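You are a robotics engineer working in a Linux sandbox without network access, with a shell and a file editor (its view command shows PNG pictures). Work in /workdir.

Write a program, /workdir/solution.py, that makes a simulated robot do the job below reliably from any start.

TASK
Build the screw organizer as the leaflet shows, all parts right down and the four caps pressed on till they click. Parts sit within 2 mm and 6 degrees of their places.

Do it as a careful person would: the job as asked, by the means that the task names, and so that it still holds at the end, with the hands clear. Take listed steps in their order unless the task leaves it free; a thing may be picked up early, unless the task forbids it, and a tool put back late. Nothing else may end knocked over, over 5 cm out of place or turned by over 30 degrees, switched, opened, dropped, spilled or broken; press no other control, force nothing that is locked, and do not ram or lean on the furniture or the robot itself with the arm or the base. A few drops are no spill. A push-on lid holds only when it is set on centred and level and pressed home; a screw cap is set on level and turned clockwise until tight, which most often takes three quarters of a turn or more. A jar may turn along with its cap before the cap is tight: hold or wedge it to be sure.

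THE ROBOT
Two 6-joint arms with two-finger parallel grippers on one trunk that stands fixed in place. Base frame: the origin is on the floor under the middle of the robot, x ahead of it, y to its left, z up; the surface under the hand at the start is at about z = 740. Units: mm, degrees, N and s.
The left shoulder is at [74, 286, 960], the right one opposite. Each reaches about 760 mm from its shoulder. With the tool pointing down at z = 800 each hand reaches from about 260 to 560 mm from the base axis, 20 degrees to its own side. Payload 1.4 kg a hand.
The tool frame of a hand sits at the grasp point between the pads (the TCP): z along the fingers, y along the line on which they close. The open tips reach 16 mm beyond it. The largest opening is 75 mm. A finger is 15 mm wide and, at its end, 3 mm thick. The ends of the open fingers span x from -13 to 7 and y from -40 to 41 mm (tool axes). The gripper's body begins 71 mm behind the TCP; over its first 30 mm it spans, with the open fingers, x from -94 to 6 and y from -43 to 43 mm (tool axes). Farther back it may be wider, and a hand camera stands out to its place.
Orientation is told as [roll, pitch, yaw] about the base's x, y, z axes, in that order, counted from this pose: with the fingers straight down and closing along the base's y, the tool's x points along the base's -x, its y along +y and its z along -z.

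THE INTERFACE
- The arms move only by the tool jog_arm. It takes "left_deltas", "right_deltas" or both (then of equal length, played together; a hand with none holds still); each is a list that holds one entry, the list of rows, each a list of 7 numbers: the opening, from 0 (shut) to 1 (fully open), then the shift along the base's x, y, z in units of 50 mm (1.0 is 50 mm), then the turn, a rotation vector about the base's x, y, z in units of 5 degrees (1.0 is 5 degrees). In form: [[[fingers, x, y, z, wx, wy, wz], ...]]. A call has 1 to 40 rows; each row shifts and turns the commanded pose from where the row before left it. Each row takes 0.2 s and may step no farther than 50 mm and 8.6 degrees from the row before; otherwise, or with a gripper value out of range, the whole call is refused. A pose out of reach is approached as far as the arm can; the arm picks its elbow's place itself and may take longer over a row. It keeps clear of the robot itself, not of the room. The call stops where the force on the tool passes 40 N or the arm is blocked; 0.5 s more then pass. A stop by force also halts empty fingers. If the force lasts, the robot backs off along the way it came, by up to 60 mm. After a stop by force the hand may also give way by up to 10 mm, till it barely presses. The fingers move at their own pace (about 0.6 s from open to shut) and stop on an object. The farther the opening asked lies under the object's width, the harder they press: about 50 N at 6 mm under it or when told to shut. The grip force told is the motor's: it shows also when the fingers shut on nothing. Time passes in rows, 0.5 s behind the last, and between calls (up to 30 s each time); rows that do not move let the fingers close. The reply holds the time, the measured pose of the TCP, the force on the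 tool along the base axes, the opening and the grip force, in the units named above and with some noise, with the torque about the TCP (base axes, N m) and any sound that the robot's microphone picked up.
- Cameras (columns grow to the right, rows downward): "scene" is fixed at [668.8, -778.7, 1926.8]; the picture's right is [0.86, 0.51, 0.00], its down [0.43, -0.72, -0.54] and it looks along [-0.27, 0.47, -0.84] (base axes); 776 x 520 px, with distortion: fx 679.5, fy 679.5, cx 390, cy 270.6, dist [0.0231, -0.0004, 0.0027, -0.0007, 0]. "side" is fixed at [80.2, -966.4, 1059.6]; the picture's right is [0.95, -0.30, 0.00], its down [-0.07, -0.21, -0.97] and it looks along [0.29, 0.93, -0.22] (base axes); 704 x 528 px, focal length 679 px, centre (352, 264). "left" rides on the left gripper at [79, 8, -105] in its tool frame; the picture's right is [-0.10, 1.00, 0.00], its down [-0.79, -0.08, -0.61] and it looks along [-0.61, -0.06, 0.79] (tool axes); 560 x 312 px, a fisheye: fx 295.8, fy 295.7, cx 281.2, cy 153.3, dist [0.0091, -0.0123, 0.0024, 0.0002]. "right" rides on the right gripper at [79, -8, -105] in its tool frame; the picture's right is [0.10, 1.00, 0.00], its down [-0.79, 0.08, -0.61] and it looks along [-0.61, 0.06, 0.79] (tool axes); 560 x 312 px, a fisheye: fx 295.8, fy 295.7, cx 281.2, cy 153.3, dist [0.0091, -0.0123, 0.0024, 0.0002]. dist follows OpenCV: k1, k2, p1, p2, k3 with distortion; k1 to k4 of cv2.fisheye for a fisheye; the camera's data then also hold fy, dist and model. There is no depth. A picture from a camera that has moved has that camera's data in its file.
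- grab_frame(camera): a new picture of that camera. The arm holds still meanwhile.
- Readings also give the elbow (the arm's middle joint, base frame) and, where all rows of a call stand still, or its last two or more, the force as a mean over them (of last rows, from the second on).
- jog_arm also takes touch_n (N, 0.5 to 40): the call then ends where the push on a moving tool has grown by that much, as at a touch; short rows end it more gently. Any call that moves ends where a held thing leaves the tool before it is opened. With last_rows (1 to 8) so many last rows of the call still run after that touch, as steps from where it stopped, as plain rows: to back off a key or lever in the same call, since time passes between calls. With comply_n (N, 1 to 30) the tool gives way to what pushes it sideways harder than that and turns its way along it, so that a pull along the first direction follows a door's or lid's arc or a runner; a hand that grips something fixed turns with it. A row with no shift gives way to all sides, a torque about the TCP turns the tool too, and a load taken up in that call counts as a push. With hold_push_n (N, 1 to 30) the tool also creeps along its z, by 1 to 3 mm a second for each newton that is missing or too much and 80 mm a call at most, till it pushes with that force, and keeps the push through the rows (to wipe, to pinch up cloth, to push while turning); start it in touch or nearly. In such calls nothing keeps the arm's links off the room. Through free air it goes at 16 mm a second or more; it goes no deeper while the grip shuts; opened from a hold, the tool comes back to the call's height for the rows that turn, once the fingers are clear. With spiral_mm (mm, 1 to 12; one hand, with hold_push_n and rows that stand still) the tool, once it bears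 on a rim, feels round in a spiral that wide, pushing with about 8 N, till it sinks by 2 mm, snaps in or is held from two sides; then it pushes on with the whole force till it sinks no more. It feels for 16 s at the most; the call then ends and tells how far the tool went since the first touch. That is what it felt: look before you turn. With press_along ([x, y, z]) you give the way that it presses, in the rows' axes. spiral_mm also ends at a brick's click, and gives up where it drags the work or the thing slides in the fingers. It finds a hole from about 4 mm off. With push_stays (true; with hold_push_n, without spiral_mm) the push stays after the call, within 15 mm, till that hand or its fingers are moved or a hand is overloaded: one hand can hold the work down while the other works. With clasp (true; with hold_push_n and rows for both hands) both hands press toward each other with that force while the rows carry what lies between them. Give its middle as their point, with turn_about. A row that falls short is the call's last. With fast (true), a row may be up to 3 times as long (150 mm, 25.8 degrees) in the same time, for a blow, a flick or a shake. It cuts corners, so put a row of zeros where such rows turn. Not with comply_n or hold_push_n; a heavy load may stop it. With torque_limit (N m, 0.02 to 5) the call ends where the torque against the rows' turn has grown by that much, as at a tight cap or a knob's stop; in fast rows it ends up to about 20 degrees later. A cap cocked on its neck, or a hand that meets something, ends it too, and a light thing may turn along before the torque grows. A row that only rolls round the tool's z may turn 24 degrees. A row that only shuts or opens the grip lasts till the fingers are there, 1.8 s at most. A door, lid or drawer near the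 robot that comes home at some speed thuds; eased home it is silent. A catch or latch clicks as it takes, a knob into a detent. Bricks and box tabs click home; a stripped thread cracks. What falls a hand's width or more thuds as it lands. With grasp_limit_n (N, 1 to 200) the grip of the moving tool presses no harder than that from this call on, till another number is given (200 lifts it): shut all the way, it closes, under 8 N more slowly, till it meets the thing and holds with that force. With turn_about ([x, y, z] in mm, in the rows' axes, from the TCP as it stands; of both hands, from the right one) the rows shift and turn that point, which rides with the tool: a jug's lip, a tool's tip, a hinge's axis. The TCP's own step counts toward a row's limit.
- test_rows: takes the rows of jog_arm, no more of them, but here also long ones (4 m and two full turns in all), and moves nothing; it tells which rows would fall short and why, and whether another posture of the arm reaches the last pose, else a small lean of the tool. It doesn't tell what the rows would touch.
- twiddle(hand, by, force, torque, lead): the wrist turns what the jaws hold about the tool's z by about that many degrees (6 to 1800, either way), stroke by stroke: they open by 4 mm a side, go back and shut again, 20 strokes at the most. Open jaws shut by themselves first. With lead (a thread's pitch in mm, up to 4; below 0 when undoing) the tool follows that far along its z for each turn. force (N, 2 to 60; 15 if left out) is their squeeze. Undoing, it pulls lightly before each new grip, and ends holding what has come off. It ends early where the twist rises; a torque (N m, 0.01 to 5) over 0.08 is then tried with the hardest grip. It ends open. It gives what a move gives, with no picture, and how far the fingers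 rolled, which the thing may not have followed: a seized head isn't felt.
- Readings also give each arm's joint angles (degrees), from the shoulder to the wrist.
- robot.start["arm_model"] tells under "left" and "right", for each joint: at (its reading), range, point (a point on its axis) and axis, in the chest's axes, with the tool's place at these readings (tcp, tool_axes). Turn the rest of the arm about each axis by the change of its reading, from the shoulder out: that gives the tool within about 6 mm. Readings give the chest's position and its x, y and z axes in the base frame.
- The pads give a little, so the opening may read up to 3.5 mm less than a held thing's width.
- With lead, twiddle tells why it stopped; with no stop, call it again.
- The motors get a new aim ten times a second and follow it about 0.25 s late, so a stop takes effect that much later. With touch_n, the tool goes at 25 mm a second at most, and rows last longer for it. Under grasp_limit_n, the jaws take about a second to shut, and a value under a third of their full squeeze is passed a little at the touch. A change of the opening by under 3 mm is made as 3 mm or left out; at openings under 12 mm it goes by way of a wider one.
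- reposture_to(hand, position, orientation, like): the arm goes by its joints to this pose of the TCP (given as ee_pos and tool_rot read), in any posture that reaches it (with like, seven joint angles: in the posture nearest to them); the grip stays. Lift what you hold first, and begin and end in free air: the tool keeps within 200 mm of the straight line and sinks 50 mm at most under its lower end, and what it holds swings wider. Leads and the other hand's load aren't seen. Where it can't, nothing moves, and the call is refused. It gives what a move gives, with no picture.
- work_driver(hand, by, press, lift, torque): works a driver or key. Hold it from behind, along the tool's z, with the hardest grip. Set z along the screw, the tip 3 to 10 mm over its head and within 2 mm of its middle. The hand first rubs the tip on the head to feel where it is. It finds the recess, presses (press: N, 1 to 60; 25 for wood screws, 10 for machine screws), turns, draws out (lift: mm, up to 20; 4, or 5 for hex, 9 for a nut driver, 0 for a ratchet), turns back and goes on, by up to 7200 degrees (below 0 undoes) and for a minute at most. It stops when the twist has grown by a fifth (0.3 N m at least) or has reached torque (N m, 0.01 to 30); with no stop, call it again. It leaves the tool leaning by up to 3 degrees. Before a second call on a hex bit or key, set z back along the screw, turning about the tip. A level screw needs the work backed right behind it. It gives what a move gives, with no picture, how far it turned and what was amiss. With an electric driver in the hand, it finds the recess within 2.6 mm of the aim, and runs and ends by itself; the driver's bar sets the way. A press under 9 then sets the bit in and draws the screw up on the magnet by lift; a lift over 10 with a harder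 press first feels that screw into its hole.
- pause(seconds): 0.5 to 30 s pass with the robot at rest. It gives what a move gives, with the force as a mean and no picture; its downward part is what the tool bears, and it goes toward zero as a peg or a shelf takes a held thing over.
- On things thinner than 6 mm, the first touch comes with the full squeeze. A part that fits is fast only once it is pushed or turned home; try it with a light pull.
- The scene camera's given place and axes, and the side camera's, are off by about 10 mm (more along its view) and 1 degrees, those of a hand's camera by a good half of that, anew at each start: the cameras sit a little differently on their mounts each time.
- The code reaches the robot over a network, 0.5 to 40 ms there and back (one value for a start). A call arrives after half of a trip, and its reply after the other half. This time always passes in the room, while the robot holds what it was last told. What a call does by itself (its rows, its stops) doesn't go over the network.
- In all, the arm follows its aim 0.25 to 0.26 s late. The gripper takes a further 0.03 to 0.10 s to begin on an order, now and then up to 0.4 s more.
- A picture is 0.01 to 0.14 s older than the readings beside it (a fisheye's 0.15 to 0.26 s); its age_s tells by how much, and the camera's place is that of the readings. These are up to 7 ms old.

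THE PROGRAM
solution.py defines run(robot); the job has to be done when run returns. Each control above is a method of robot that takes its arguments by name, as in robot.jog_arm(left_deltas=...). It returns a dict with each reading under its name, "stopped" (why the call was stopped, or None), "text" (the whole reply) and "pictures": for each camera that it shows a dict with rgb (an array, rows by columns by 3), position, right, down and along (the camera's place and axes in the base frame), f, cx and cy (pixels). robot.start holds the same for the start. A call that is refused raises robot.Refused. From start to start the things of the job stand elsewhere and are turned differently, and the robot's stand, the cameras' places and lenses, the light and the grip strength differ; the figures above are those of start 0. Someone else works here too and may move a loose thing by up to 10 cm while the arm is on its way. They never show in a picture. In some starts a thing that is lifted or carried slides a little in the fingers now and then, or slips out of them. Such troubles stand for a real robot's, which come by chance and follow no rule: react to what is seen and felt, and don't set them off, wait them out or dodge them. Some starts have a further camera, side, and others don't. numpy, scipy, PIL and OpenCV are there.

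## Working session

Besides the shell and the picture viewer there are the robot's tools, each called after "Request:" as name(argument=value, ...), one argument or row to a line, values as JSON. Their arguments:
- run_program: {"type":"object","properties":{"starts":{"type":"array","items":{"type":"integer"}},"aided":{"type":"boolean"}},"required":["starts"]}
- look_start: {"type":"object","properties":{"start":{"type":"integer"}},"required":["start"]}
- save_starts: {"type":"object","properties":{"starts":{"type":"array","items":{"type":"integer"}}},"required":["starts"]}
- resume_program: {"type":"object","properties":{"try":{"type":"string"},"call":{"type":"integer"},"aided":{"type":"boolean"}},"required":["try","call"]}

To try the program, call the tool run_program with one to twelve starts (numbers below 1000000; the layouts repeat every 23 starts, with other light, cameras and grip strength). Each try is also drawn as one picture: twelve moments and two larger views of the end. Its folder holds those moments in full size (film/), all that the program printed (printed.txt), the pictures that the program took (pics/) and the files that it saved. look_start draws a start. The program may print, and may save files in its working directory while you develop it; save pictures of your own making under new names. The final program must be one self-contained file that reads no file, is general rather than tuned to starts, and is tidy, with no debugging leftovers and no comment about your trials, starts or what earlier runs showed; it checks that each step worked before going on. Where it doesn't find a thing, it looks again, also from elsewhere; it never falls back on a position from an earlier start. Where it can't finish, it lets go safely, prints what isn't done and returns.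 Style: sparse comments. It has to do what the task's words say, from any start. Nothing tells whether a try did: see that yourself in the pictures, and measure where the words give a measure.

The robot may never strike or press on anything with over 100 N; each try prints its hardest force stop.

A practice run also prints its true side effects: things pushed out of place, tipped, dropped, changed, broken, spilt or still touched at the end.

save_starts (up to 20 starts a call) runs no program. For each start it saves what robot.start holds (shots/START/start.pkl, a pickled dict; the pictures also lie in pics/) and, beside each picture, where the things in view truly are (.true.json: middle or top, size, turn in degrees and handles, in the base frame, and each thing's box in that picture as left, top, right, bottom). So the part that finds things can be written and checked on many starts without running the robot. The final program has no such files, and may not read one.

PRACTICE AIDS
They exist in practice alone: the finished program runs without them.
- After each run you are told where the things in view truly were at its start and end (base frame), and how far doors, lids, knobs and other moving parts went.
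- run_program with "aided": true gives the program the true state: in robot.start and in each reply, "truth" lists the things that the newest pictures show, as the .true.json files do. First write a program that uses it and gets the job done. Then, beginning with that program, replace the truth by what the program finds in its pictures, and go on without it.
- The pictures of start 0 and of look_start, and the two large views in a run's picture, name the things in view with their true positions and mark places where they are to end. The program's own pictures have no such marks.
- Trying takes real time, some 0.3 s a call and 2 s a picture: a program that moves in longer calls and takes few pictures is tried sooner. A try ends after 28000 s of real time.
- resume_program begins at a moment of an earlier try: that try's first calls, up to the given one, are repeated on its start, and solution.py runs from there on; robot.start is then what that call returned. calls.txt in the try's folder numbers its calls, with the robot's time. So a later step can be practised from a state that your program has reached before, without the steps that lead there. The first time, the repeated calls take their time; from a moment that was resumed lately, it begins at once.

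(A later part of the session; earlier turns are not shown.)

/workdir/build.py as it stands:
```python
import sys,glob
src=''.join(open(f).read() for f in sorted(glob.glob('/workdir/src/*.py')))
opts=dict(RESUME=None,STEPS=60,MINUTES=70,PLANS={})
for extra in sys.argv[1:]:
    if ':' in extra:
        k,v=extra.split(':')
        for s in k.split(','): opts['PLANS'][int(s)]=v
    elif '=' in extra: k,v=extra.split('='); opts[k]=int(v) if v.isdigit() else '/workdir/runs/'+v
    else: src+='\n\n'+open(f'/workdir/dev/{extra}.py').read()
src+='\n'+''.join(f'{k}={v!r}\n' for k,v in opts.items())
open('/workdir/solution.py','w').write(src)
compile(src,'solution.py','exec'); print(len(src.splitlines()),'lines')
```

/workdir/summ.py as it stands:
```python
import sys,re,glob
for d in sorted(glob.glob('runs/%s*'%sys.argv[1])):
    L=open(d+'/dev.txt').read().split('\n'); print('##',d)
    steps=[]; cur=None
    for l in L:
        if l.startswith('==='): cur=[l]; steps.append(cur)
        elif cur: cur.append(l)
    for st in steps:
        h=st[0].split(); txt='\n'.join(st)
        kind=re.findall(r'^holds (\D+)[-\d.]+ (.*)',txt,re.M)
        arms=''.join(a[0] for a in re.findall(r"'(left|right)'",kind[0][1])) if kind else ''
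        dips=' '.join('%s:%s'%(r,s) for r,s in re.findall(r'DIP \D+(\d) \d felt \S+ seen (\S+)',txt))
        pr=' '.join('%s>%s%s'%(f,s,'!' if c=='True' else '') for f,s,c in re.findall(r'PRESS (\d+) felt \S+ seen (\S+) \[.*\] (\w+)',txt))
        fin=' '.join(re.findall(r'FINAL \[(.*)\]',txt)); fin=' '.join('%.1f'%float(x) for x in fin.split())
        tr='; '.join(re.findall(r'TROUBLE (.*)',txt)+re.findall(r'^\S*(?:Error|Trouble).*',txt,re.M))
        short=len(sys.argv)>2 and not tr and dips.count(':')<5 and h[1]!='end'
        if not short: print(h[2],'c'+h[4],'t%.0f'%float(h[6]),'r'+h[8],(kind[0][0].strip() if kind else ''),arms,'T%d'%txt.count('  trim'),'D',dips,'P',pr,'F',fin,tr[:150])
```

```bash
cd /workdir; python build.py log full MINUTES=75 "168,171,181,183,176,177,180,162,166:p0123 l01 x01 w1" "191,194,204:p0123 l01 x01 w1!" && python lint.py; cp solution.py runs/sol027.py; cp -r src old/src_run027; cat src/p_main.py
```

```text
2932 lines
unused STEPS
attrs never stored ['G', 'HALF', 'SPOTS', 'equations', 'flush', 'format_exc', 'getcwd', 'grab_frame', 'jog_arm', 'neighbors', 'onward', 'process_time', 'reposture_to', 'setter', 'simplices', 'suppress', 'time', 'widths']
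attrs never read ['flat', 't']


# ---------------------------------------------------------------- the job

PATIENCE = 10


class Builder:
    def __init__(self, robot):
        self.scene = Scene(robot)
        self.mover = Mover(self.scene)
        self.looker, self.planner = Looker(self.scene, self.mover), Planner(self.scene, self.mover)
        self.handler = Handler(self.scene, self.mover)
        self.part = self.site = None
        self.done_before = self.hauls = 0

    def open_sites(self, kind):
        return [site for site in kind.sites if not any(part.site is site for part in self.scene.parts)]

    def carry(self, part, site):
        """Takes a part to a site, through as many hands as it needs. Gives pictures of it as it was let go."""
        for _ in range(7):
            holds, T = self.planner.holds(part, site)
            if not part.held:
                self.handler.pick(holds[0], part, T)
            elif len(holds) > 1:
                self.handler.hand_over(*holds[:2], self.planner.meetings(part.kind, *holds[:2], 6, 40000))
            else:
                return Insertion(self.handler, self.planner, holds[0].arm, site).run()
        raise Trouble(f'the {part.kind.name} does not come to lie right in the hand')

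    def locate(self, part, views=()):
        """Finds a part that was let go in or over its site. Gives how high its keys stand."""
        kind, site, others, views = part.kind, part.site, self.scene.bodies(part), list(views)
        rise = max(part.T[2, 3] - site[2, 3], 0)
        middle = shift(Z, -rise / 2) @ part.T
        for look in range(4):
            if look or not views:
                views = views[-2:] + (self.looker.close_up(part, views) or self.scene.shoot(*self.scene.mounts))
            home = refit(part.solid, site, kind.foot(site), kind.slack(site), views, others)
            free = refit(part.solid, middle, middle, spread((0.8, 0.8, 1 + rise / 2), 2), views, others, 2)
            fit = free if free.score > home.score + 0.06 * home.count else home
            note(' LOCATE', 'home', gap(home.T, site) / np.repeat([1, DEG], 3), 'q %.2f n %d s %.0f' % (home.quality, home.count, home.score),
                 'free', gap(free.T, site) / np.repeat([1, DEG], 3), 'q %.2f n %d s %.0f' % (free.quality, free.count, free.score))
            if fit.quality > (0.52 if fit is home else 0.66) and fit.count > 50:
                break
        if kind is POST:
            rival = max((refit(part.solid, T, T, spread(0.7, 1), views, others) for T in look_alikes(kind, fit.T)), key=lambda fit: fit.score)
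            note(' RIVAL', apart(rival.T, fit.T), rival.score - fit.score, fit.count)
            fit = rival if rival.score > fit.score + 12 + 0.06 * fit.count else fit
        off = move(fit.T, kind.keys) - move(site, kind.keys)
        if fit.quality > 0.4:
            part.T = fit.T
        part.certain = fit.quality > 0.4 and norm(off[:, :2]).max() < 6 and fit.T[2, 2] > 0.96
        if not part.certain:
            part.site = None
            raise Trouble(f'the {kind.name} is not in its place')
        return off[:, 2]

    def finish(self, part, views=()):
        """Checks a part that was let go in its site, and pushes it down until it is home."""
        snaps = part.kind is CAP
        for force in {CAP: (22, 28, 32, None), LONG_DIVIDER: (None,)}.get(part.kind, (5, 10, 18, None)):
            if snaps and self.scene.clicks > part.clicks_before:
                note(' FINAL', '[0]')
                part.T, part.home = part.site, True
                return
            rises = self.locate(part, views)
            if rises.max() < (1.5 if force is None else -np.inf if snaps else 1):
                note(' FINAL', gap(part.T, part.site) / np.repeat([1, DEG], 3))
                part.home = True
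                return
            if force:
                along = np.clip((rises - rises.mean()) @ part.kind.keys[:, 0] / 8, -40, 40) * bool(part.kind.stock)
                spot = move(part.T, np.array([along, 0, part.solid.high[2]]))
                views = self.handler.push(*self.planner.poke(part, spot, rises.mean()), rises.mean(), force)
        part.site = None
        raise Trouble(f'the {part.kind.name} does not go down')

    def stride(self):
        """The grip and the step that walk the mat on toward the robot, or None once it has come far enough."""
        slid, holders = self.scene.slid, np.outer(span(HOLDER_Y), Y)
        way = unit((slid @ inv(self.scene.kit))[:3, 3] * [1, 1, 0])
        left = holders + HAUL * way - move(slid, holders)
        k = np.argmax(left @ way)
        step = unit(left[k]) * min(norm(left[k]), STRIDE)
        grip = left[k] @ way > 7 and self.planner.haul_grip(holders[k, 1], step)
        return (*grip, step) if grip else None

    def haul(self, stride):
        self.hauls += 1
        for part in self.scene.loose:
            part.certain &= part.kind is not CAP or apart(part.T, np.array(CAP.stores))[0].min() < 8
        self.handler.haul(*stride)
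        self.take_stock()

    def next_job(self):
        """The part to work on and where it is to go, or None when all are home."""
        scene = self.scene
        unchecked = [part for part in scene.parts if part.site is not None and not part.home]
        if self.part is not None and self.part.held:
            for part in unchecked:
                part.home = self.locate(part).max() < 1.5
            undone = scene.done < self.done_before and self.part.kind.stores
            return self.part, self.planner.free_store(self.part) if undone else self.site
        self.done_before = scene.done
        if unchecked:
            return unchecked[0], unchecked[0].site
        for kind in ORDER:
            sites = self.open_sites(kind)
            if not sites:
                continue
            far = kind is LONG_DIVIDER and len(sites) == 2 and scene.kit[0, 3] - scene.slid[0, 3] > FAR_X
            stride = far and self.hauls < 6 and self.stride()
            cap = kind in (POST, LONG_DIVIDER) and self.planner.stray_cap(bool(stride))
            if cap:
                return cap, self.planner.free_store(cap)
            if stride:
                self.haul(stride)
                return self.next_job()
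            loose = [part for part in scene.loose if part.kind is kind]
            if not loose:
                raise Trouble(f'no {kind.name} is found')
            return self.planner.jobs(kind, loose, sites)[0]

    def step(self):
        """Deals with one more part; tells whether there was one."""
        self.scene.follow_kit()
        job = self.next_job()
        if job is None:
            return False
        part, site = self.part, self.site = job
        views = self.carry(part, site) if part.site is None else []
        if on_base(site):
            self.finish(part, views)
        else:
            self.locate(part, views)
            part.site = None
        self.part = None
        return True

    def get_clear(self):
        """Notes what the hands have lost and raises them off the work."""
        arms = self.scene.arms
        for arm in arms:
            if arm.part is not None:
                with contextlib.suppress(Stopped):
                    arm.rest()
                if arm.opening < arm.width - GIVE:
                    arm.part.held, arm.part.T, arm.part = False, None, None
        if arms[0].part is arms[1].part is not None:
            self.handler.open(arms[0])
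        for arm in sorted(arms, key=lambda arm: arm.part is not None):
            if arm.part is None:
                self.mover.separate(arm)
            else:
                arm.part.held = True
            if self.mover.spare(arm, arm.q[None], NOBODY)[0] < 0:
                self.mover.leave(arm, upward(arm.tool))

    def take_stock(self):
        """Finds out where the kit and all loose parts are."""
        scene = self.scene
        if not scene.mounts and not scene.find_kit():
            for arm in scene.arms:
                self.mover.park(arm)
            raise Trouble('the kit is not found')
        self.get_clear()
        scene.follow_kit()
        for part in scene.loose:
            if not part.certain:
                part.views = []
                self.looker.inspect(part)
        if any(part.T is None for part in scene.parts):
            self.looker.find_missing()
        for part in scene.loose:
            self.planner.enrich(part)

    def blame(self):
        """After a step has failed: the part in work counts it, and loose ones near a hand may have been moved."""
        if self.part is not None:
            self.part.fails += 1
        for part in self.scene.loose:
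            if not part.kind.stock and any(apart(arm.tool, part.T)[0] < 90 for arm in self.scene.arms):
                part.certain = False

    def build(self):
        troubles = collections.Counter()
        while max(troubles.values(), default=0) < PATIENCE:
            try:
                self.take_stock()
                while self.step():
                    pass
                return
            except (Trouble, self.scene.robot.Refused) as trouble:
                note('TROUBLE', trouble)
                print('Trying again:', trouble)
                troubles[self.scene.done] += 1
                self.blame()

    def withdraw(self):
        """Sets down what is still held and takes both hands away."""
        for _ in range(4):
            try:
                self.get_clear()
                for arm in self.scene.arms:
                    if arm.part is not None:
                        self.handler.put_down(arm, self.planner.resting_place(arm))
                for arm in self.scene.arms:
                    self.mover.park(arm)
                return
            except (Trouble, self.scene.robot.Refused) as trouble:
                print('Withdrawing:', trouble)


def run(robot):
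    builder = Builder(robot)
    builder.build()
    builder.withdraw()
    left = collections.Counter(part.kind.name for part in builder.scene.parts if not part.home)
    if left:
        print('Not in place:', ', '.join(f'{count} x {name}' for name, count in left.items()))
    else:
        print('The organizer is built.')
```

Request:
run_program(
  starts=[168,171,181,191,194,204,183,176,177,180,162,166],
)

```text
start 168: the program ran to its end; ended at 1075 s after 671 calls; force stops 0; side effects: none; picture: runs/027_start168/film.png
truly, at the start (base frame, mm): corner post middle [411.0, -270.0, 775.0], turned -50.0 degrees; corner post middle [376.0, -317.0, 775.0], turned -169.0 degrees; corner post middle [718.0, 123.0, 775.0], turned 177.0 degrees; corner post middle [678.0, 43.0, 775.0], turned 84.0 degrees; long wall middle [632.0, 90.0, 778.0], turned -90.0 degrees; long wall middle [574.0, 90.0, 778.0], turned -90.0 degrees; short wall middle [516.0, 90.0, 778.0], turned -90.0 degrees; short wall middle [458.0, 90.0, 778.0], turned -90.0 degrees; long divider middle [574.0, -530.0, 777.0], turned -90.0 degrees; cross divider middle [458.0, -530.0, 775.0], turned -90.0 degrees; long divider middle [632.0, -530.0, 777.0], turned -90.0 degrees; cross divider middle [516.0, -530.0, 775.0], turned -90.0 degrees; post cap middle [458.0, -388.0, 762.0], turned -90.0 degrees; post cap middle [516.0, -388.0, 762.0], turned -90.0 degrees; post cap middle [574.0, -388.0, 762.0], turned -90.0 degrees; post cap middle [670.0, -321.0, 751.0], turned 174.0 degrees
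truly, at the end (base frame, mm): corner post middle [434.0, -305.0, 790.0], turned -1.0 degrees; corner post middle [577.0, -107.0, 790.0], turned 179.0 degrees; corner post middle [574.0, -307.0, 790.0], turned 89.0 degrees; corner post middle [437.0, -104.0, 790.0], turned -91.0 degrees; long wall middle [598.0, 103.0, 778.0], turned -91.0 degrees; long wall middle [576.0, -207.0, 796.0], turned 89.0 degrees; short wall middle [481.0, 105.0, 778.0], turned -91.0 degrees; short wall middle [423.0, 106.0, 778.0], turned -91.0 degrees; long divider middle [528.0, -206.0, 791.0], turned 89.0 degrees; cross divider middle [504.0, -238.0, 793.0], turned -1.0 degrees; long divider middle [482.0, -205.0, 791.0], turned 89.0 degrees; cross divider middle [506.0, -172.0, 793.0], turned 0.0 degrees; post cap middle [416.0, -373.0, 762.0], turned -91.0 degrees; post cap middle [475.0, -374.0, 762.0], turned -91.0 degrees; post cap middle [533.0, -375.0, 762.0], turned -91.0 degrees; post cap middle [591.0, -376.0, 762.0], turned -32.0 degrees
Trying again: no way to a place where the hands can meet
Trying again: the long wall has slid in the hand
home 9

start 171: the program ran to its end; ended at 825 s after 567 calls; force stops 0; side effects: none; picture: runs/027_start171/film.png
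truly, at the start (base frame, mm): corner post middle [401.0, -246.0, 775.0], turned -129.0 degrees; corner post middle [398.0, 144.0, 775.0], turned 155.0 degrees; corner post middle [669.0, 42.0, 775.0], turned -163.0 degrees; corner post middle [716.0, 18.0, 775.0], turned -154.0 degrees; long wall middle [632.0, 90.0, 778.0], turned -90.0 degrees; long wall middle [574.0, 90.0, 778.0], turned -90.0 degrees; short wall middle [516.0, 90.0, 778.0], turned -90.0 degrees; short wall middle [458.0, 90.0, 778.0], turned -90.0 degrees; long divider middle [574.0, -530.0, 777.0], turned -90.0 degrees; cross divider middle [458.0, -530.0, 775.0], turned -90.0 degrees; long divider middle [632.0, -530.0, 777.0], turned -90.0 degrees; cross divider middle [516.0, -530.0, 775.0], turned -90.0 degrees; post cap middle [409.0, -436.0, 751.0], turned 87.0 degrees; post cap middle [516.0, -388.0, 762.0], turned -90.0 degrees; post cap middle [574.0, -388.0, 762.0], turned -90.0 degrees; post cap middle [678.0, -367.0, 751.0], turned 172.0 degrees
truly, at the end (base frame, mm): corner post middle [435.0, -307.0, 790.0], turned 0.0 degrees; corner post middle [575.0, -307.0, 790.0], turned 90.0 degrees; corner post middle [436.0, -106.0, 790.0], turned -91.0 degrees; corner post middle [576.0, -107.0, 790.0], turned -180.0 degrees; long wall middle [593.0, 103.0, 778.0], turned -90.0 degrees; long wall middle [576.0, -207.0, 796.0], turned -90.0 degrees; short wall middle [477.0, 104.0, 778.0], turned -90.0 degrees; short wall middle [419.0, 104.0, 778.0], turned -90.0 degrees; long divider middle [527.0, -207.0, 791.0], turned 90.0 degrees; cross divider middle [505.0, -173.0, 793.0], turned -1.0 degrees; long divider middle [482.0, -206.0, 791.0], turned 90.0 degrees; cross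 divider middle [504.0, -240.0, 793.0], turned -1.0 degrees; post cap middle [417.0, -375.0, 762.0], turned -40.0 degrees; post cap middle [476.0, -375.0, 762.0], turned -90.0 degrees; post cap middle [534.0, -376.0, 762.0], turned -90.0 degrees; post cap middle [678.0, -367.0, 751.0], turned 172.0 degrees
Trying again: the corner post is not where it was
home 9

start 181: the program ran to its end; ended at 1284 s after 967 calls; force stops 0; side effects: og wall is still touched; picture: runs/027_start181/film.png
truly, at the start (base frame, mm): corner post middle [370.0, -391.0, 775.0], turned -85.0 degrees; corner post middle [383.0, -265.0, 775.0], turned -46.0 degrees; corner post middle [574.0, -52.0, 785.0], turned -90.0 degrees; corner post middle [687.0, -8.0, 775.0], turned 126.0 degrees; long wall middle [632.0, 90.0, 778.0], turned -90.0 degrees; long wall middle [574.0, 90.0, 778.0], turned -90.0 degrees; short wall middle [516.0, 90.0, 778.0], turned -90.0 degrees; short wall middle [458.0, 90.0, 778.0], turned -90.0 degrees; long divider middle [574.0, -530.0, 777.0], turned -90.0 degrees; cross divider middle [458.0, -530.0, 775.0], turned -90.0 degrees; long divider middle [632.0, -530.0, 777.0], turned -90.0 degrees; cross divider middle [516.0, -530.0, 775.0], turned -90.0 degrees; post cap middle [392.0, -340.0, 751.0], turned -68.0 degrees; post cap middle [487.0, -419.0, 760.0], turned -94.0 degrees; post cap middle [574.0, -388.0, 762.0], turned -90.0 degrees; post cap middle [682.0, -302.0, 751.0], turned 27.0 degrees
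truly, at the end (base frame, mm): corner post middle [435.0, -106.0, 790.0], turned -90.0 degrees; corner post middle [433.0, -306.0, 790.0], turned -1.0 degrees; corner post middle [574.0, -107.0, 790.0], turned 179.0 degrees; corner post middle [573.0, -309.0, 792.0], turned 88.0 degrees; long wall middle [594.0, 102.0, 778.0], turned -91.0 degrees; long wall middle [571.0, -208.0, 851.0], turned 91.0 degrees; short wall middle [477.0, 104.0, 778.0], turned -90.0 degrees; short wall middle [419.0, 104.0, 778.0], turned -91.0 degrees; long divider middle [526.0, -207.0, 791.0], turned 90.0 degrees; cross divider middle [503.0, -240.0, 793.0], turned 1.0 degrees; long divider middle [481.0, -207.0, 791.0], turned 90.0 degrees; cross divider middle [503.0, -174.0, 793.0], turned 0.0 degrees; post cap middle [474.0, -376.0, 762.0], turned -104.0 degrees; post cap middle [444.0, -406.0, 760.0], turned -95.0 degrees; post cap middle [532.0, -376.0, 762.0], turned -90.0 degrees; post cap middle [415.0, -375.0, 762.0], turned -75.0 degrees
Trying again: the cap is not where it was
Trying again: the long wall has slid in the hand
Trying again: the long wall has slid in the hand
Trying again: the long wall has slid in the hand
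home 8

start 191: the program ran to its end; ended at 1129 s after 756 calls; force stops 0; side effects: none; picture: runs/027_start191/film.png
truly, at the start (base frame, mm): corner post middle [411.0, -270.0, 775.0], turned -50.0 degrees; corner post middle [376.0, -317.0, 775.0], turned -169.0 degrees; corner post middle [718.0, 123.0, 775.0], turned 177.0 degrees; corner post middle [678.0, 43.0, 775.0], turned 84.0 degrees; long wall middle [632.0, 90.0, 778.0], turned -90.0 degrees; long wall middle [574.0, 90.0, 778.0], turned -90.0 degrees; short wall middle [516.0, 90.0, 778.0], turned -90.0 degrees; short wall middle [458.0, 90.0, 778.0], turned -90.0 degrees; long divider middle [574.0, -530.0, 777.0], turned -90.0 degrees; cross divider middle [458.0, -530.0, 775.0], turned -90.0 degrees; long divider middle [632.0, -530.0, 777.0], turned -90.0 degrees; cross divider middle [516.0, -530.0, 775.0], turned -90.0 degrees; post cap middle [458.0, -388.0, 762.0], turned -90.0 degrees; post cap middle [516.0, -388.0, 762.0], turned -90.0 degrees; post cap middle [574.0, -388.0, 762.0], turned -90.0 degrees; post cap middle [670.0, -321.0, 751.0], turned 174.0 degrees
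truly, at the end (base frame, mm): corner post middle [433.0, -106.0, 790.0], turned -91.0 degrees; corner post middle [571.0, -307.0, 790.0], turned 90.0 degrees; corner post middle [431.0, -306.0, 790.0], turned -1.0 degrees; corner post middle [573.0, -107.0, 790.0], turned 180.0 degrees; long wall middle [592.0, 103.0, 778.0], turned -91.0 degrees; long wall middle [572.0, -207.0, 796.0], turned -91.0 degrees; short wall middle [476.0, 104.0, 778.0], turned -91.0 degrees; short wall middle [417.0, 105.0, 778.0], turned -91.0 degrees; long divider middle [479.0, -205.0, 791.0], turned 89.0 degrees; cross divider middle [501.0, -239.0, 793.0], turned -1.0 degrees; long divider middle [524.0, -206.0, 791.0], turned 89.0 degrees; cross divider middle [502.0, -172.0, 793.0], turned -1.0 degrees; post cap middle [413.0, -374.0, 762.0], turned -90.0 degrees; post cap middle [472.0, -374.0, 762.0], turned -90.0 degrees; post cap middle [530.0, -375.0, 762.0], turned -90.0 degrees; post cap middle [588.0, -376.0, 762.0], turned -28.0 degrees
home 9

start 194: the program ran to its end; ended at 1042 s after 679 calls; force stops 0; side effects: none; picture: runs/027_start194/film.png
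truly, at the start (base frame, mm): corner post middle [401.0, -246.0, 775.0], turned -129.0 degrees; corner post middle [398.0, 144.0, 775.0], turned 155.0 degrees; corner post middle [669.0, 42.0, 775.0], turned -163.0 degrees; corner post middle [716.0, 18.0, 775.0], turned -154.0 degrees; long wall middle [632.0, 90.0, 778.0], turned -90.0 degrees; long wall middle [574.0, 90.0, 778.0], turned -90.0 degrees; short wall middle [516.0, 90.0, 778.0], turned -90.0 degrees; short wall middle [458.0, 90.0, 778.0], turned -90.0 degrees; long divider middle [574.0, -530.0, 777.0], turned -90.0 degrees; cross divider middle [458.0, -530.0, 775.0], turned -90.0 degrees; long divider middle [632.0, -530.0, 777.0], turned -90.0 degrees; cross divider middle [516.0, -530.0, 775.0], turned -90.0 degrees; post cap middle [409.0, -436.0, 751.0], turned 87.0 degrees; post cap middle [516.0, -388.0, 762.0], turned -90.0 degrees; post cap middle [574.0, -388.0, 762.0], turned -90.0 degrees; post cap middle [678.0, -367.0, 751.0], turned 172.0 degrees
truly, at the end (base frame, mm): corner post middle [439.0, -309.0, 790.0], turned -1.0 degrees; corner post middle [579.0, -311.0, 790.0], turned 89.0 degrees; corner post middle [441.0, -109.0, 790.0], turned -91.0 degrees; corner post middle [581.0, -111.0, 790.0], turned 179.0 degrees; long wall middle [600.0, 99.0, 778.0], turned -91.0 degrees; long wall middle [580.0, -210.0, 796.0], turned -91.0 degrees; short wall middle [484.0, 100.0, 778.0], turned -91.0 degrees; short wall middle [426.0, 101.0, 778.0], turned -91.0 degrees; long divider middle [487.0, -209.0, 791.0], turned 89.0 degrees; cross divider middle [510.0, -176.0, 793.0], turned -1.0 degrees; long divider middle [532.0, -210.0, 791.0], turned 89.0 degrees; cross divider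 middle [509.0, -243.0, 793.0], turned -1.0 degrees; post cap middle [595.0, -379.0, 762.0], turned -154.0 degrees; post cap middle [479.0, -378.0, 762.0], turned -91.0 degrees; post cap middle [537.0, -379.0, 762.0], turned -90.0 degrees; post cap middle [421.0, -378.0, 762.0], turned -155.0 degrees
Trying again: the right arm was stopped: stopped in row 4 (right hand): the held thing left the tool; the commanded pose is now the measured one
Trying again: the left arm was held up
home 9

start 204: the program ran to its end; ended at 503 s after 264 calls; force stops 0; side effects: none; picture: runs/027_start204/film.png
truly, at the start (base frame, mm): corner post middle [370.0, -391.0, 775.0], turned -85.0 degrees; corner post middle [383.0, -265.0, 775.0], turned -46.0 degrees; corner post middle [574.0, -52.0, 785.0], turned -90.0 degrees; corner post middle [687.0, -8.0, 775.0], turned 126.0 degrees; long wall middle [632.0, 90.0, 778.0], turned -90.0 degrees; long wall middle [574.0, 90.0, 778.0], turned -90.0 degrees; short wall middle [516.0, 90.0, 778.0], turned -90.0 degrees; short wall middle [458.0, 90.0, 778.0], turned -90.0 degrees; long divider middle [574.0, -530.0, 777.0], turned -90.0 degrees; cross divider middle [458.0, -530.0, 775.0], turned -90.0 degrees; long divider middle [632.0, -530.0, 777.0], turned -90.0 degrees; cross divider middle [516.0, -530.0, 775.0], turned -90.0 degrees; post cap middle [392.0, -340.0, 751.0], turned -68.0 degrees; post cap middle [487.0, -419.0, 760.0], turned -94.0 degrees; post cap middle [574.0, -388.0, 762.0], turned -90.0 degrees; post cap middle [682.0, -302.0, 751.0], turned 27.0 degrees
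truly, at the end (base frame, mm): corner post middle [475.0, -120.0, 790.0], turned -90.0 degrees; corner post middle [475.0, -320.0, 790.0], turned 1.0 degrees; corner post middle [615.0, -120.0, 790.0], turned 180.0 degrees; corner post middle [713.0, 8.0, 752.0], turned 123.0 degrees; long wall middle [632.0, 90.0, 778.0], turned -90.0 degrees; long wall middle [574.0, 90.0, 778.0], turned -90.0 degrees; short wall middle [516.0, 90.0, 778.0], turned -90.0 degrees; short wall middle [458.0, 90.0, 778.0], turned -90.0 degrees; long divider middle [574.0, -530.0, 777.0], turned -90.0 degrees; cross divider middle [458.0, -530.0, 775.0], turned -90.0 degrees; long divider middle [632.0, -530.0, 777.0], turned -90.0 degrees; cross divider middle [516.0, -530.0, 775.0], turned -90.0 degrees; post cap middle [392.0, -340.0, 751.0], turned -68.0 degrees; post cap middle [487.0, -419.0, 760.0], turned -94.0 degrees; post cap middle [574.0, -388.0, 762.0], turned -90.0 degrees; post cap middle [457.0, -387.0, 762.0], turned 154.0 degrees
Trying again: the right hand has met something
Trying again: the right arm was stopped: stopped in row 7 (right hand): the held thing left the tool; the commanded pose is now the measured one
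Trying again: no grasp takes the corner post to its place
Trying again: no grasp takes the corner post to its place
Trying again: no grasp takes the corner post to its place
Trying again: no grasp takes the corner post to its place
Trying again: no grasp takes the corner post to its place
Trying again: no grasp takes the corner post to its place
Trying again: no grasp takes the corner post to its place
Trying again: no grasp takes the corner post to its place
Trying again: no grasp takes the corner post to its place
Trying again: no grasp takes the corner post to its place
home 3

start 183: the program ran to its end; ended at 1252 s after 755 calls; force stops 0; side effects: none; picture: runs/027_start183/film.png
truly, at the start (base frame, mm): corner post middle [514.0, 93.0, 784.0], turned 21.0 degrees; corner post middle [391.0, -222.0, 775.0], turned 49.0 degrees; corner post middle [691.0, 183.0, 775.0], turned 69.0 degrees; corner post middle [699.0, 54.0, 752.0], turned 72.0 degrees; long wall middle [632.0, 190.0, 778.0], turned -90.0 degrees; long wall middle [574.0, 190.0, 778.0], turned -90.0 degrees; short wall middle [516.0, 190.0, 778.0], turned -90.0 degrees; short wall middle [458.0, 190.0, 778.0], turned -90.0 degrees; long divider middle [574.0, -430.0, 777.0], turned -90.0 degrees; cross divider middle [458.0, -430.0, 775.0], turned -90.0 degrees; long divider middle [632.0, -430.0, 777.0], turned -90.0 degrees; cross divider middle [516.0, -430.0, 775.0], turned -90.0 degrees; post cap middle [420.0, -271.0, 751.0], turned 125.0 degrees; post cap middle [516.0, -288.0, 762.0], turned -90.0 degrees; post cap middle [574.0, -288.0, 762.0], turned -90.0 degrees; post cap middle [632.0, -288.0, 762.0], turned -90.0 degrees
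truly, at the end (base frame, mm): corner post middle [435.0, -11.0, 790.0], turned -91.0 degrees; corner post middle [574.0, -212.0, 790.0], turned 89.0 degrees; corner post middle [576.0, -12.0, 790.0], turned 179.0 degrees; corner post middle [434.0, -211.0, 790.0], turned 0.0 degrees; long wall middle [594.0, 197.0, 778.0], turned -91.0 degrees; long wall middle [575.0, -112.0, 796.0], turned -91.0 degrees; short wall middle [478.0, 198.0, 778.0], turned -90.0 degrees; short wall middle [420.0, 199.0, 778.0], turned -90.0 degrees; long divider middle [482.0, -111.0, 791.0], turned -91.0 degrees; cross divider middle [504.0, -145.0, 793.0], turned -1.0 degrees; long divider middle [527.0, -113.0, 791.0], turned 89.0 degrees; cross divider middle [504.0, -79.0, 793.0], turned 178.0 degrees; post cap middle [416.0, -280.0, 762.0], turned 45.0 degrees; post cap middle [475.0, -280.0, 762.0], turned -90.0 degrees; post cap middle [533.0, -281.0, 762.0], turned -90.0 degrees; post cap middle [591.0, -281.0, 762.0], turned -90.0 degrees
Trying again: no grasp takes the corner post to its place
Trying again: the corner post has shifted
Trying again: the corner post is not where it was
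Trying again: the fingers did not close on the corner post
Trying again: the fingers did not close on the corner post
Trying again: the right arm was stopped: stopped in row 7 (right hand): the held thing left the tool; the commanded pose is now the measured one
Trying again: the long wall is held up
home 9

start 176: the program ran to its end; ended at 963 s after 609 calls; force stops 0; side effects: none; picture: runs/027_start176/film.png
truly, at the start (base frame, mm): corner post middle [632.0, -25.0, 756.0], turned 28.0 degrees; corner post middle [324.0, 147.0, 775.0], turned -41.0 degrees; corner post middle [655.0, 332.0, 775.0], turned -31.0 degrees; corner post middle [630.0, 246.0, 775.0], turned -125.0 degrees; long wall middle [582.0, 340.0, 778.0], turned -90.0 degrees; long wall middle [524.0, 340.0, 778.0], turned -90.0 degrees; short wall middle [466.0, 340.0, 778.0], turned -90.0 degrees; short wall middle [408.0, 340.0, 778.0], turned -90.0 degrees; long divider middle [524.0, -280.0, 777.0], turned -90.0 degrees; cross divider middle [408.0, -280.0, 775.0], turned -90.0 degrees; long divider middle [582.0, -280.0, 777.0], turned -90.0 degrees; cross divider middle [466.0, -280.0, 775.0], turned -90.0 degrees; post cap middle [353.0, -184.0, 751.0], turned -121.0 degrees; post cap middle [466.0, -138.0, 762.0], turned -90.0 degrees; post cap middle [524.0, -138.0, 762.0], turned -90.0 degrees; post cap middle [652.0, -78.0, 755.0], turned 168.0 degrees
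truly, at the end (base frame, mm): corner post middle [565.0, 130.0, 790.0], turned -180.0 degrees; corner post middle [425.0, -70.0, 790.0], turned 0.0 degrees; corner post middle [565.0, -70.0, 790.0], turned 90.0 degrees; corner post middle [425.0, 130.0, 790.0], turned -90.0 degrees; long wall middle [582.0, 340.0, 778.0], turned -90.0 degrees; long wall middle [565.0, 29.0, 796.0], turned 90.0 degrees; short wall middle [466.0, 340.0, 778.0], turned -90.0 degrees; short wall middle [408.0, 340.0, 778.0], turned -90.0 degrees; long divider middle [518.0, 29.0, 791.0], turned -90.0 degrees; cross divider middle [495.0, 63.0, 793.0], turned 180.0 degrees; long divider middle [473.0, 29.0, 791.0], turned -90.0 degrees; cross divider middle [495.0, -4.0, 793.0], turned 180.0 degrees; post cap middle [353.0, -184.0, 751.0], turned -121.0 degrees; post cap middle [466.0, -138.0, 762.0], turned -90.0 degrees; post cap middle [524.0, -138.0, 762.0], turned -90.0 degrees; post cap middle [409.0, -137.0, 762.0], turned -149.0 degrees
home 9

start 177: the program ran to its end; ended at 670 s after 461 calls; force stops 0; side effects: none; picture: runs/027_start177/film.png
truly, at the start (base frame, mm): corner post middle [358.0, 248.0, 775.0], turned 92.0 degrees; corner post middle [416.0, 439.0, 784.0], turned 126.0 degrees; corner post middle [524.0, 198.0, 785.0], turned -90.0 degrees; corner post middle [654.0, 297.0, 752.0], turned 170.0 degrees; long wall middle [582.0, 340.0, 778.0], turned -90.0 degrees; long wall middle [524.0, 340.0, 778.0], turned -90.0 degrees; short wall middle [466.0, 340.0, 778.0], turned -90.0 degrees; short wall middle [408.0, 340.0, 778.0], turned -90.0 degrees; long divider middle [524.0, -280.0, 777.0], turned -90.0 degrees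; cross divider middle [408.0, -280.0, 775.0], turned -90.0 degrees; long divider middle [582.0, -280.0, 777.0], turned -90.0 degrees; cross divider middle [466.0, -280.0, 775.0], turned -90.0 degrees; post cap middle [335.0, -195.0, 751.0], turned -145.0 degrees; post cap middle [466.0, -138.0, 762.0], turned -90.0 degrees; post cap middle [524.0, -138.0, 762.0], turned -90.0 degrees; post cap middle [582.0, -138.0, 762.0], turned -90.0 degrees
truly, at the end (base frame, mm): corner post middle [565.0, 130.0, 790.0], turned 180.0 degrees; corner post middle [425.0, -70.0, 790.0], turned 1.0 degrees; corner post middle [425.0, 130.0, 790.0], turned -90.0 degrees; corner post middle [565.0, -71.0, 790.0], turned 90.0 degrees; long wall middle [582.0, 340.0, 778.0], turned -90.0 degrees; long wall middle [565.0, 30.0, 796.0], turned 90.0 degrees; short wall middle [466.0, 340.0, 778.0], turned -90.0 degrees; short wall middle [408.0, 340.0, 778.0], turned -90.0 degrees; long divider middle [517.0, 30.0, 791.0], turned 90.0 degrees; cross divider middle [494.0, -4.0, 793.0], turned 180.0 degrees; long divider middle [472.0, 30.0, 791.0], turned -90.0 degrees; cross divider middle [495.0, 62.0, 793.0], turned -180.0 degrees; post cap middle [335.0, -195.0, 751.0], turned -145.0 degrees; post cap middle [466.0, -138.0, 762.0], turned -90.0 degrees; post cap middle [524.0, -138.0, 762.0], turned -90.0 degrees; post cap middle [582.0, -138.0, 762.0], turned -90.0 degrees
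home 9

start 180: the program ran to its end; ended at 705 s after 472 calls; force stops 0; side effects: none; picture: runs/027_start180/film.png
truly, at the start (base frame, mm): corner post middle [334.0, 271.0, 775.0], turned -87.0 degrees; corner post middle [431.0, 438.0, 784.0], turned 140.0 degrees; corner post middle [656.0, 324.0, 752.0], turned -93.0 degrees; corner post middle [630.0, 212.0, 775.0], turned 37.0 degrees; long wall middle [582.0, 340.0, 778.0], turned -90.0 degrees; long wall middle [524.0, 340.0, 778.0], turned -90.0 degrees; short wall middle [466.0, 340.0, 778.0], turned -90.0 degrees; short wall middle [408.0, 340.0, 778.0], turned -90.0 degrees; long divider middle [524.0, -280.0, 777.0], turned -90.0 degrees; cross divider middle [408.0, -280.0, 775.0], turned -90.0 degrees; long divider middle [582.0, -280.0, 777.0], turned -90.0 degrees; cross divider middle [466.0, -280.0, 775.0], turned -90.0 degrees; post cap middle [351.0, -141.0, 751.0], turned -46.0 degrees; post cap middle [466.0, -138.0, 762.0], turned -90.0 degrees; post cap middle [524.0, -138.0, 762.0], turned -90.0 degrees; post cap middle [627.0, -137.0, 751.0], turned 75.0 degrees
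truly, at the end (base frame, mm): corner post middle [565.0, 130.0, 790.0], turned 180.0 degrees; corner post middle [425.0, 130.0, 790.0], turned -90.0 degrees; corner post middle [565.0, -71.0, 790.0], turned 90.0 degrees; corner post middle [425.0, -70.0, 790.0], turned 0.0 degrees; long wall middle [582.0, 340.0, 778.0], turned -90.0 degrees; long wall middle [565.0, 30.0, 796.0], turned 90.0 degrees; short wall middle [466.0, 340.0, 778.0], turned -90.0 degrees; short wall middle [408.0, 340.0, 778.0], turned -90.0 degrees; long divider middle [517.0, 30.0, 791.0], turned 90.0 degrees; cross divider middle [495.0, 62.0, 793.0], turned -180.0 degrees; long divider middle [472.0, 29.0, 791.0], turned -90.0 degrees; cross divider middle [495.0, -3.0, 793.0], turned -180.0 degrees; post cap middle [351.0, -141.0, 751.0], turned -46.0 degrees; post cap middle [466.0, -138.0, 762.0], turned -90.0 degrees; post cap middle [524.0, -138.0, 762.0], turned -90.0 degrees; post cap middle [627.0, -137.0, 751.0], turned 75.0 degrees
home 9

start 162: the program ran to its end; ended at 604 s after 455 calls; force stops 0; side effects: none; picture: runs/027_start162/film.png
truly, at the start (base frame, mm): corner post middle [335.0, 280.0, 775.0], turned -55.0 degrees; corner post middle [318.0, 218.0, 775.0], turned -136.0 degrees; corner post middle [674.0, 363.0, 775.0], turned -144.0 degrees; corner post middle [633.0, 208.0, 775.0], turned 93.0 degrees; long wall middle [582.0, 340.0, 778.0], turned -90.0 degrees; long wall middle [524.0, 340.0, 778.0], turned -90.0 degrees; short wall middle [466.0, 340.0, 778.0], turned -90.0 degrees; short wall middle [408.0, 340.0, 778.0], turned -90.0 degrees; long divider middle [524.0, -280.0, 777.0], turned -90.0 degrees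; cross divider middle [408.0, -280.0, 775.0], turned -90.0 degrees; long divider middle [582.0, -280.0, 777.0], turned -90.0 degrees; cross divider middle [466.0, -280.0, 775.0], turned -90.0 degrees; post cap middle [330.0, -171.0, 751.0], turned 134.0 degrees; post cap middle [467.0, -167.0, 760.0], turned -118.0 degrees; post cap middle [524.0, -138.0, 762.0], turned -90.0 degrees; post cap middle [636.0, -101.0, 751.0], turned 52.0 degrees
truly, at the end (base frame, mm): corner post middle [425.0, -70.0, 790.0], turned 0.0 degrees; corner post middle [425.0, 130.0, 790.0], turned -90.0 degrees; corner post middle [565.0, 130.0, 790.0], turned 180.0 degrees; corner post middle [565.0, -70.0, 790.0], turned 90.0 degrees; long wall middle [582.0, 340.0, 778.0], turned -90.0 degrees; long wall middle [565.0, 30.0, 796.0], turned 90.0 degrees; short wall middle [466.0, 340.0, 778.0], turned -90.0 degrees; short wall middle [408.0, 340.0, 778.0], turned -90.0 degrees; long divider middle [517.0, 30.0, 791.0], turned 90.0 degrees; cross divider middle [495.0, -3.0, 793.0], turned 1.0 degrees; long divider middle [473.0, 29.0, 791.0], turned -90.0 degrees; cross divider middle [495.0, 63.0, 793.0], turned -178.0 degrees; post cap middle [330.0, -171.0, 751.0], turned 134.0 degrees; post cap middle [467.0, -167.0, 760.0], turned -118.0 degrees; post cap middle [524.0, -138.0, 762.0], turned -90.0 degrees; post cap middle [636.0, -101.0, 751.0], turned 52.0 degrees
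home 9

start 166: the program ran to its end; ended at 622 s after 440 calls; force stops 0; side effects: none; picture: runs/027_start166/film.png
truly, at the start (base frame, mm): corner post middle [337.0, 115.0, 775.0], turned 93.0 degrees; corner post middle [355.0, 287.0, 775.0], turned -4.0 degrees; corner post middle [642.0, 265.0, 775.0], turned -31.0 degrees; corner post middle [651.0, 367.0, 775.0], turned 137.0 degrees; long wall middle [582.0, 340.0, 778.0], turned -90.0 degrees; long wall middle [524.0, 340.0, 778.0], turned -90.0 degrees; short wall middle [466.0, 340.0, 778.0], turned -90.0 degrees; short wall middle [408.0, 340.0, 778.0], turned -90.0 degrees; long divider middle [524.0, -280.0, 777.0], turned -90.0 degrees; cross divider middle [408.0, -280.0, 775.0], turned -90.0 degrees; long divider middle [582.0, -280.0, 777.0], turned -90.0 degrees; cross divider middle [466.0, -280.0, 775.0], turned -90.0 degrees; post cap middle [392.0, -172.0, 760.0], turned -55.0 degrees; post cap middle [466.0, -138.0, 762.0], turned -90.0 degrees; post cap middle [524.0, -138.0, 762.0], turned -90.0 degrees; post cap middle [650.0, -103.0, 751.0], turned 179.0 degrees
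truly, at the end (base frame, mm): corner post middle [565.0, -71.0, 790.0], turned 90.0 degrees; corner post middle [425.0, 130.0, 790.0], turned -90.0 degrees; corner post middle [425.0, -70.0, 790.0], turned 0.0 degrees; corner post middle [565.0, 130.0, 790.0], turned 179.0 degrees; long wall middle [582.0, 340.0, 778.0], turned -90.0 degrees; long wall middle [565.0, 30.0, 796.0], turned 90.0 degrees; short wall middle [466.0, 340.0, 778.0], turned -90.0 degrees; short wall middle [408.0, 340.0, 778.0], turned -90.0 degrees; long divider middle [517.0, 30.0, 791.0], turned 90.0 degrees; cross divider middle [494.0, -3.0, 793.0], turned -180.0 degrees; long divider middle [472.0, 29.0, 791.0], turned -90.0 degrees; cross divider middle [495.0, 63.0, 793.0], turned -180.0 degrees; post cap middle [392.0, -172.0, 760.0], turned -55.0 degrees; post cap middle [466.0, -138.0, 762.0], turned -90.0 degrees; post cap middle [524.0, -138.0, 762.0], turned -90.0 degrees; post cap middle [650.0, -103.0, 751.0], turned 179.0 degrees
home 9
```

```bash
cd /workdir; python summ.py 027 short; python t100.py 027 'long wall'; grep -h STANCE runs/027_start181/*.txt | tail -20; ls runs/027_start181
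```

```text
## runs/027_start162
9 c455 t604 r2261   T0 D  P  F  
## runs/027_start166
9 c440 t622 r2333   T0 D  P  F  
## runs/027_start168
8 c582 t924 r3219 long wall lr T1 D  P  F  no way to a place where the hands can meet
8 c596 t955 r3292 long wall lr T3 D  P  F  the long wall has slid in the hand
9 c671 t1075 r3671   T0 D  P  F  
## runs/027_start171
1 c61 t118 r560 corner post r T0 D  P  F  the corner post is not where it was
5 c308 t528 r1822 long divider r T16 D 0:0.6 0:0.7 0:-0.3 0:-0.3 0:-1.5 0:-1.1 0:2.8 P 4>0.0 F -0.1 0.4 -0.1 0.1 0.8 -0.0 
9 c567 t825 r2989   T0 D  P  F  
## runs/027_start176
9 c609 t963 r3273   T0 D  P  F  
## runs/027_start177
9 c461 t670 r2435   T0 D  P  F  
## runs/027_start180
8 c386 t587 r2124 long wall l T18 D 0:3.4 1:1.8 1:0.6 1:2.1 1:1.8 P  F -0.4 -0.3 -0.0 0.0 -0.5 -0.0 
9 c472 t705 r2551   T0 D  P  F  
## runs/027_start181
4 c292 t416 r1579 cap r T0 D  P  F  the cap is not where it was
8 c562 t866 r2934 long wall lr T25 D 0:3.2 P  F  the long wall has slid in the hand
8 c644 t989 r3306 long wall r T9 D 0:6.3 P  F  the long wall has slid in the hand
8 c674 t1027 r3413 long wall r T82 D 0:5.0 1:-0.2 1:-1.1 1:-0.3 1:-0.8 1:0.4 1:0.3 1:1.2 1:1.3 1:-10.6 P  F  the long wall has slid in the hand
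8 c967 t1284 r4503   T0 D  P  F  
## runs/027_start183
3 c173 t355 r1495   T0 D  P  F  no grasp takes the corner post to its place
3 c175 t355 r1511 corner post lr T0 D  P  F  the corner post has shifted
3 c185 t392 r1580 corner post lr T0 D  P  F  the corner post is not where it was
3 c194 t424 r1646 corner post lr T1 D  P  F  the fingers did not close on the corner post
3 c212 t472 r1747 corner post lr T5 D  P  F  the fingers did not close on the corner post
7 c481 t882 r3103 cross divider r T1 D  P  F  the right arm was stopped: stopped in row 7 (right hand): the held thing left the tool; the commanded pose is now the measured one
8 c608 t1067 r3671 long wall r T37 D 0:6.7 P  F  the long wall is held up
9 c755 t1252 r4328   T0 D  P  F  
## runs/027_start191
4 c312 t578 r2024 long divider r T19 D 0:0.3 0:0.3 0:0.7 0:0.7 0:4.3 P 4>-0.7 F 0.1 -0.1 -0.1 0.1 1.0 -0.1 
8 c575 t915 r3203 long wall rl T65 D 0:5.5 1:-1.6 1:-1.8 1:-2.2 1:-2.1 1:-2.1 1:-1.9 1:0.8 1:1.7 P  F -0.3 1.0 0.1 -0.1 -0.4 -0.1 
9 c756 t1129 r3972   T0 D  P  F  
## runs/027_start194
6 c458 t705 r2434 cross divider r T0 D  P  F  the right arm was stopped: stopped in row 4 (right hand): the held thing left the tool; the commanded pose is now the measured one
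8 c587 t878 r3024 long wall rl T1 D  P  F  the left arm was held up
9 c679 t1042 r3507   T0 D  P  F  
## runs/027_start204
0 c29 t83 r505 cap rlr T0 D  P  F  the right hand has met something
1 c137 t273 r1009 corner post r T1 D  P  F  the right arm was stopped: stopped in row 7 (right hand): the held thing left the tool; the commanded pose is now the measured one
3 c243 t434 r1495   T0 D  P  F  no grasp takes the corner post to its place
3 c245 t434 r1508   T0 D  P  F  no grasp takes the corner post to its place
3 c247 t434 r1524   T0 D  P  F  no grasp takes the corner post to its place
3 c249 t434 r1541   T0 D  P  F  no grasp takes the corner post to its place
3 c251 t434 r1561   T0 D  P  F  no grasp takes the corner post to its place
3 c253 t434 r1582   T0 D  P  F  no grasp takes the corner post to its place
3 c255 t434 r1602   T0 D  P  F  no grasp takes the corner post to its place
3 c257 t434 r1621   T0 D  P  F  no grasp takes the corner post to its place
3 c259 t434 r1639   T0 D  P  F  no grasp takes the corner post to its place
3 c261 t434 r1658   T0 D  P  F  no grasp takes the corner post to its place
3 c264 t503 r1679   T0 D  P  F  
start162 391 long wall  ('l', 'bend 40', 'x561')  [35, -0, 20], [-0.63, 0, -0.78] T15 0:5.5/0.6 1:4.5/-0.9 
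start166 385 long wall  ('l', 'bend 38', 'x561')  [36, -0, 20], [-0.63, 0, -0.78] T7 0:2.1/0.4 0:8.8/0.3 1:2.2/0.4 
start168 618 long wall  ('r', 'bend 25', 'x572') , [13, 0, 27], [0.39, -0, -0.92] T9 0:3.5/-0.1 1:4.6/-0.5 
start171 488 long wall  ('r', 'bend 24', 'x570') , [-37, -0, 21], [0.7, 0, -0.71] T25 0:7.0/0.3 1:11.1/-0.2 
start176 554 long wall  ('l', 'bend 41', 'x525')  [28, -0, 25], [-0.71, 0, -0.7] T9 0:3.7/0.6 1:3.7/0.7 
start177 387 long wall  ('l', 'bend 53', 'x519')  [-40, -0, -25], [0.61, 0, 0.79] T19 0:3.4/0.8 1:7.1/0.8 
start180 386 long wall  ('l', 'bend 41', 'x564')  [35, -0, 20], [-0.6, 0, -0.8] T18 0:3.4/0.5 1:1.8/1.4 1:0.6/2.6 1:2.1/0.3 1:1.8/0.4 
start181 562 long wall  ('r', 'bend 21', 'x574') , [12, 0, 21], [0.26, -0, -0.97] T25 0:3.2/0.4 has slid in the hand
start181 644 long wall  ('r', 'bend 26', 'x570') , [23, 0, 25], [0.28, -0, -0.96] T9 0:6.3/0.9 has slid in the hand
start181 674 long wall  ('r', 'bend 23', 'x571') , [14, 0, 19], [0.25, -0, -0.97] T82 0:5.0/0.3 1:-0.2/2.1 1:-1.1/2.4 1:-0.3/0.5 1:-0.8/0.9 1:0.4/-0.1 1:0.3/0.1 1:1.2/2.5 1:1.3/2.5 1:-10.6/-2.0 has slid in the hand
start181 884 long wall  ('r', 'bend 27', 'x573') , [12, 0, 19], [0.37, -0, -0.93] T42 0:3.7/0.6 1:1.1/2.6 1:-0.4/3.1 
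start183 608 long wall  ('r', 'bend 41', 'x566') , [-54, -0, 26], [0.79, 0, -0.61] T37 0:6.7/-0.1 is held up
start183 689 long wall  ('r', 'bend 41', 'x567') , [-53, -0, 24], [0.8, 0, -0.6] T16 0:5.8/0.2 1:-0.0/0.1 1:8.0/0.2 
start191 575 long wall  ('l', 'bend 32', 'x575')  [65, 0, 21], [-0.99, -0, -0.14] T65 0:5.5/0.8 1:-1.6/-0.1 1:-1.8/0.6 1:-2.2/-0.0 1:-2.1/0.6 1:-2.1/0.6 1:-1.9/0.9 1:0.8/0.2 1:1.7/-0.1 
start194 604 long wall  ('l', 'bend 32', 'x573')  [-60, 0, 19], [0.99, -0, -0.13] T14 0:11.3/0.6 1:3.3/-0.2 
 STANCE cap [0 0] 1.4 bend 103.0
 STANCE corner post [0 0] 0.8 bend 81.0
 STANCE corner post [0 0] 0.6 bend 96.0
 STANCE corner post [0 0] 0.3 bend 62.0
 STANCE corner post [0 0] 0.3 bend 77.0
 STANCE cap [0 0] 1.1 bend 36.0
 STANCE long divider [0 0] 0.5 bend 0.0
 STANCE long divider [0 0] 0.4 bend 28.0
 STANCE cross divider [0 0] 0.3 bend 77.0
 STANCE cross divider [0 0] 0.3 bend 73.0
 STANCE long wall [ 0. -4.] 11.5 bend 20.0
 STANCE long wall [42. -5.] 14.6 bend 22.0
 STANCE long wall [ 0. -4.] 11.5 bend 17.0
 STANCE long wall [42. -5.] 13.2 bend 24.0
calls.pkl
calls.txt
dev.txt
film
film.png
pics
printed.txt
solution.py
state108.pkl
state159.pkl
state204.pkl
state25.pkl
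state257.pkl
state292.pkl
state306.pkl
state342.pkl
state440.pkl
state475.pkl
state516.pkl
state562.pkl
state644.pkl
state674.pkl
state884.pkl
state967.pkl
```

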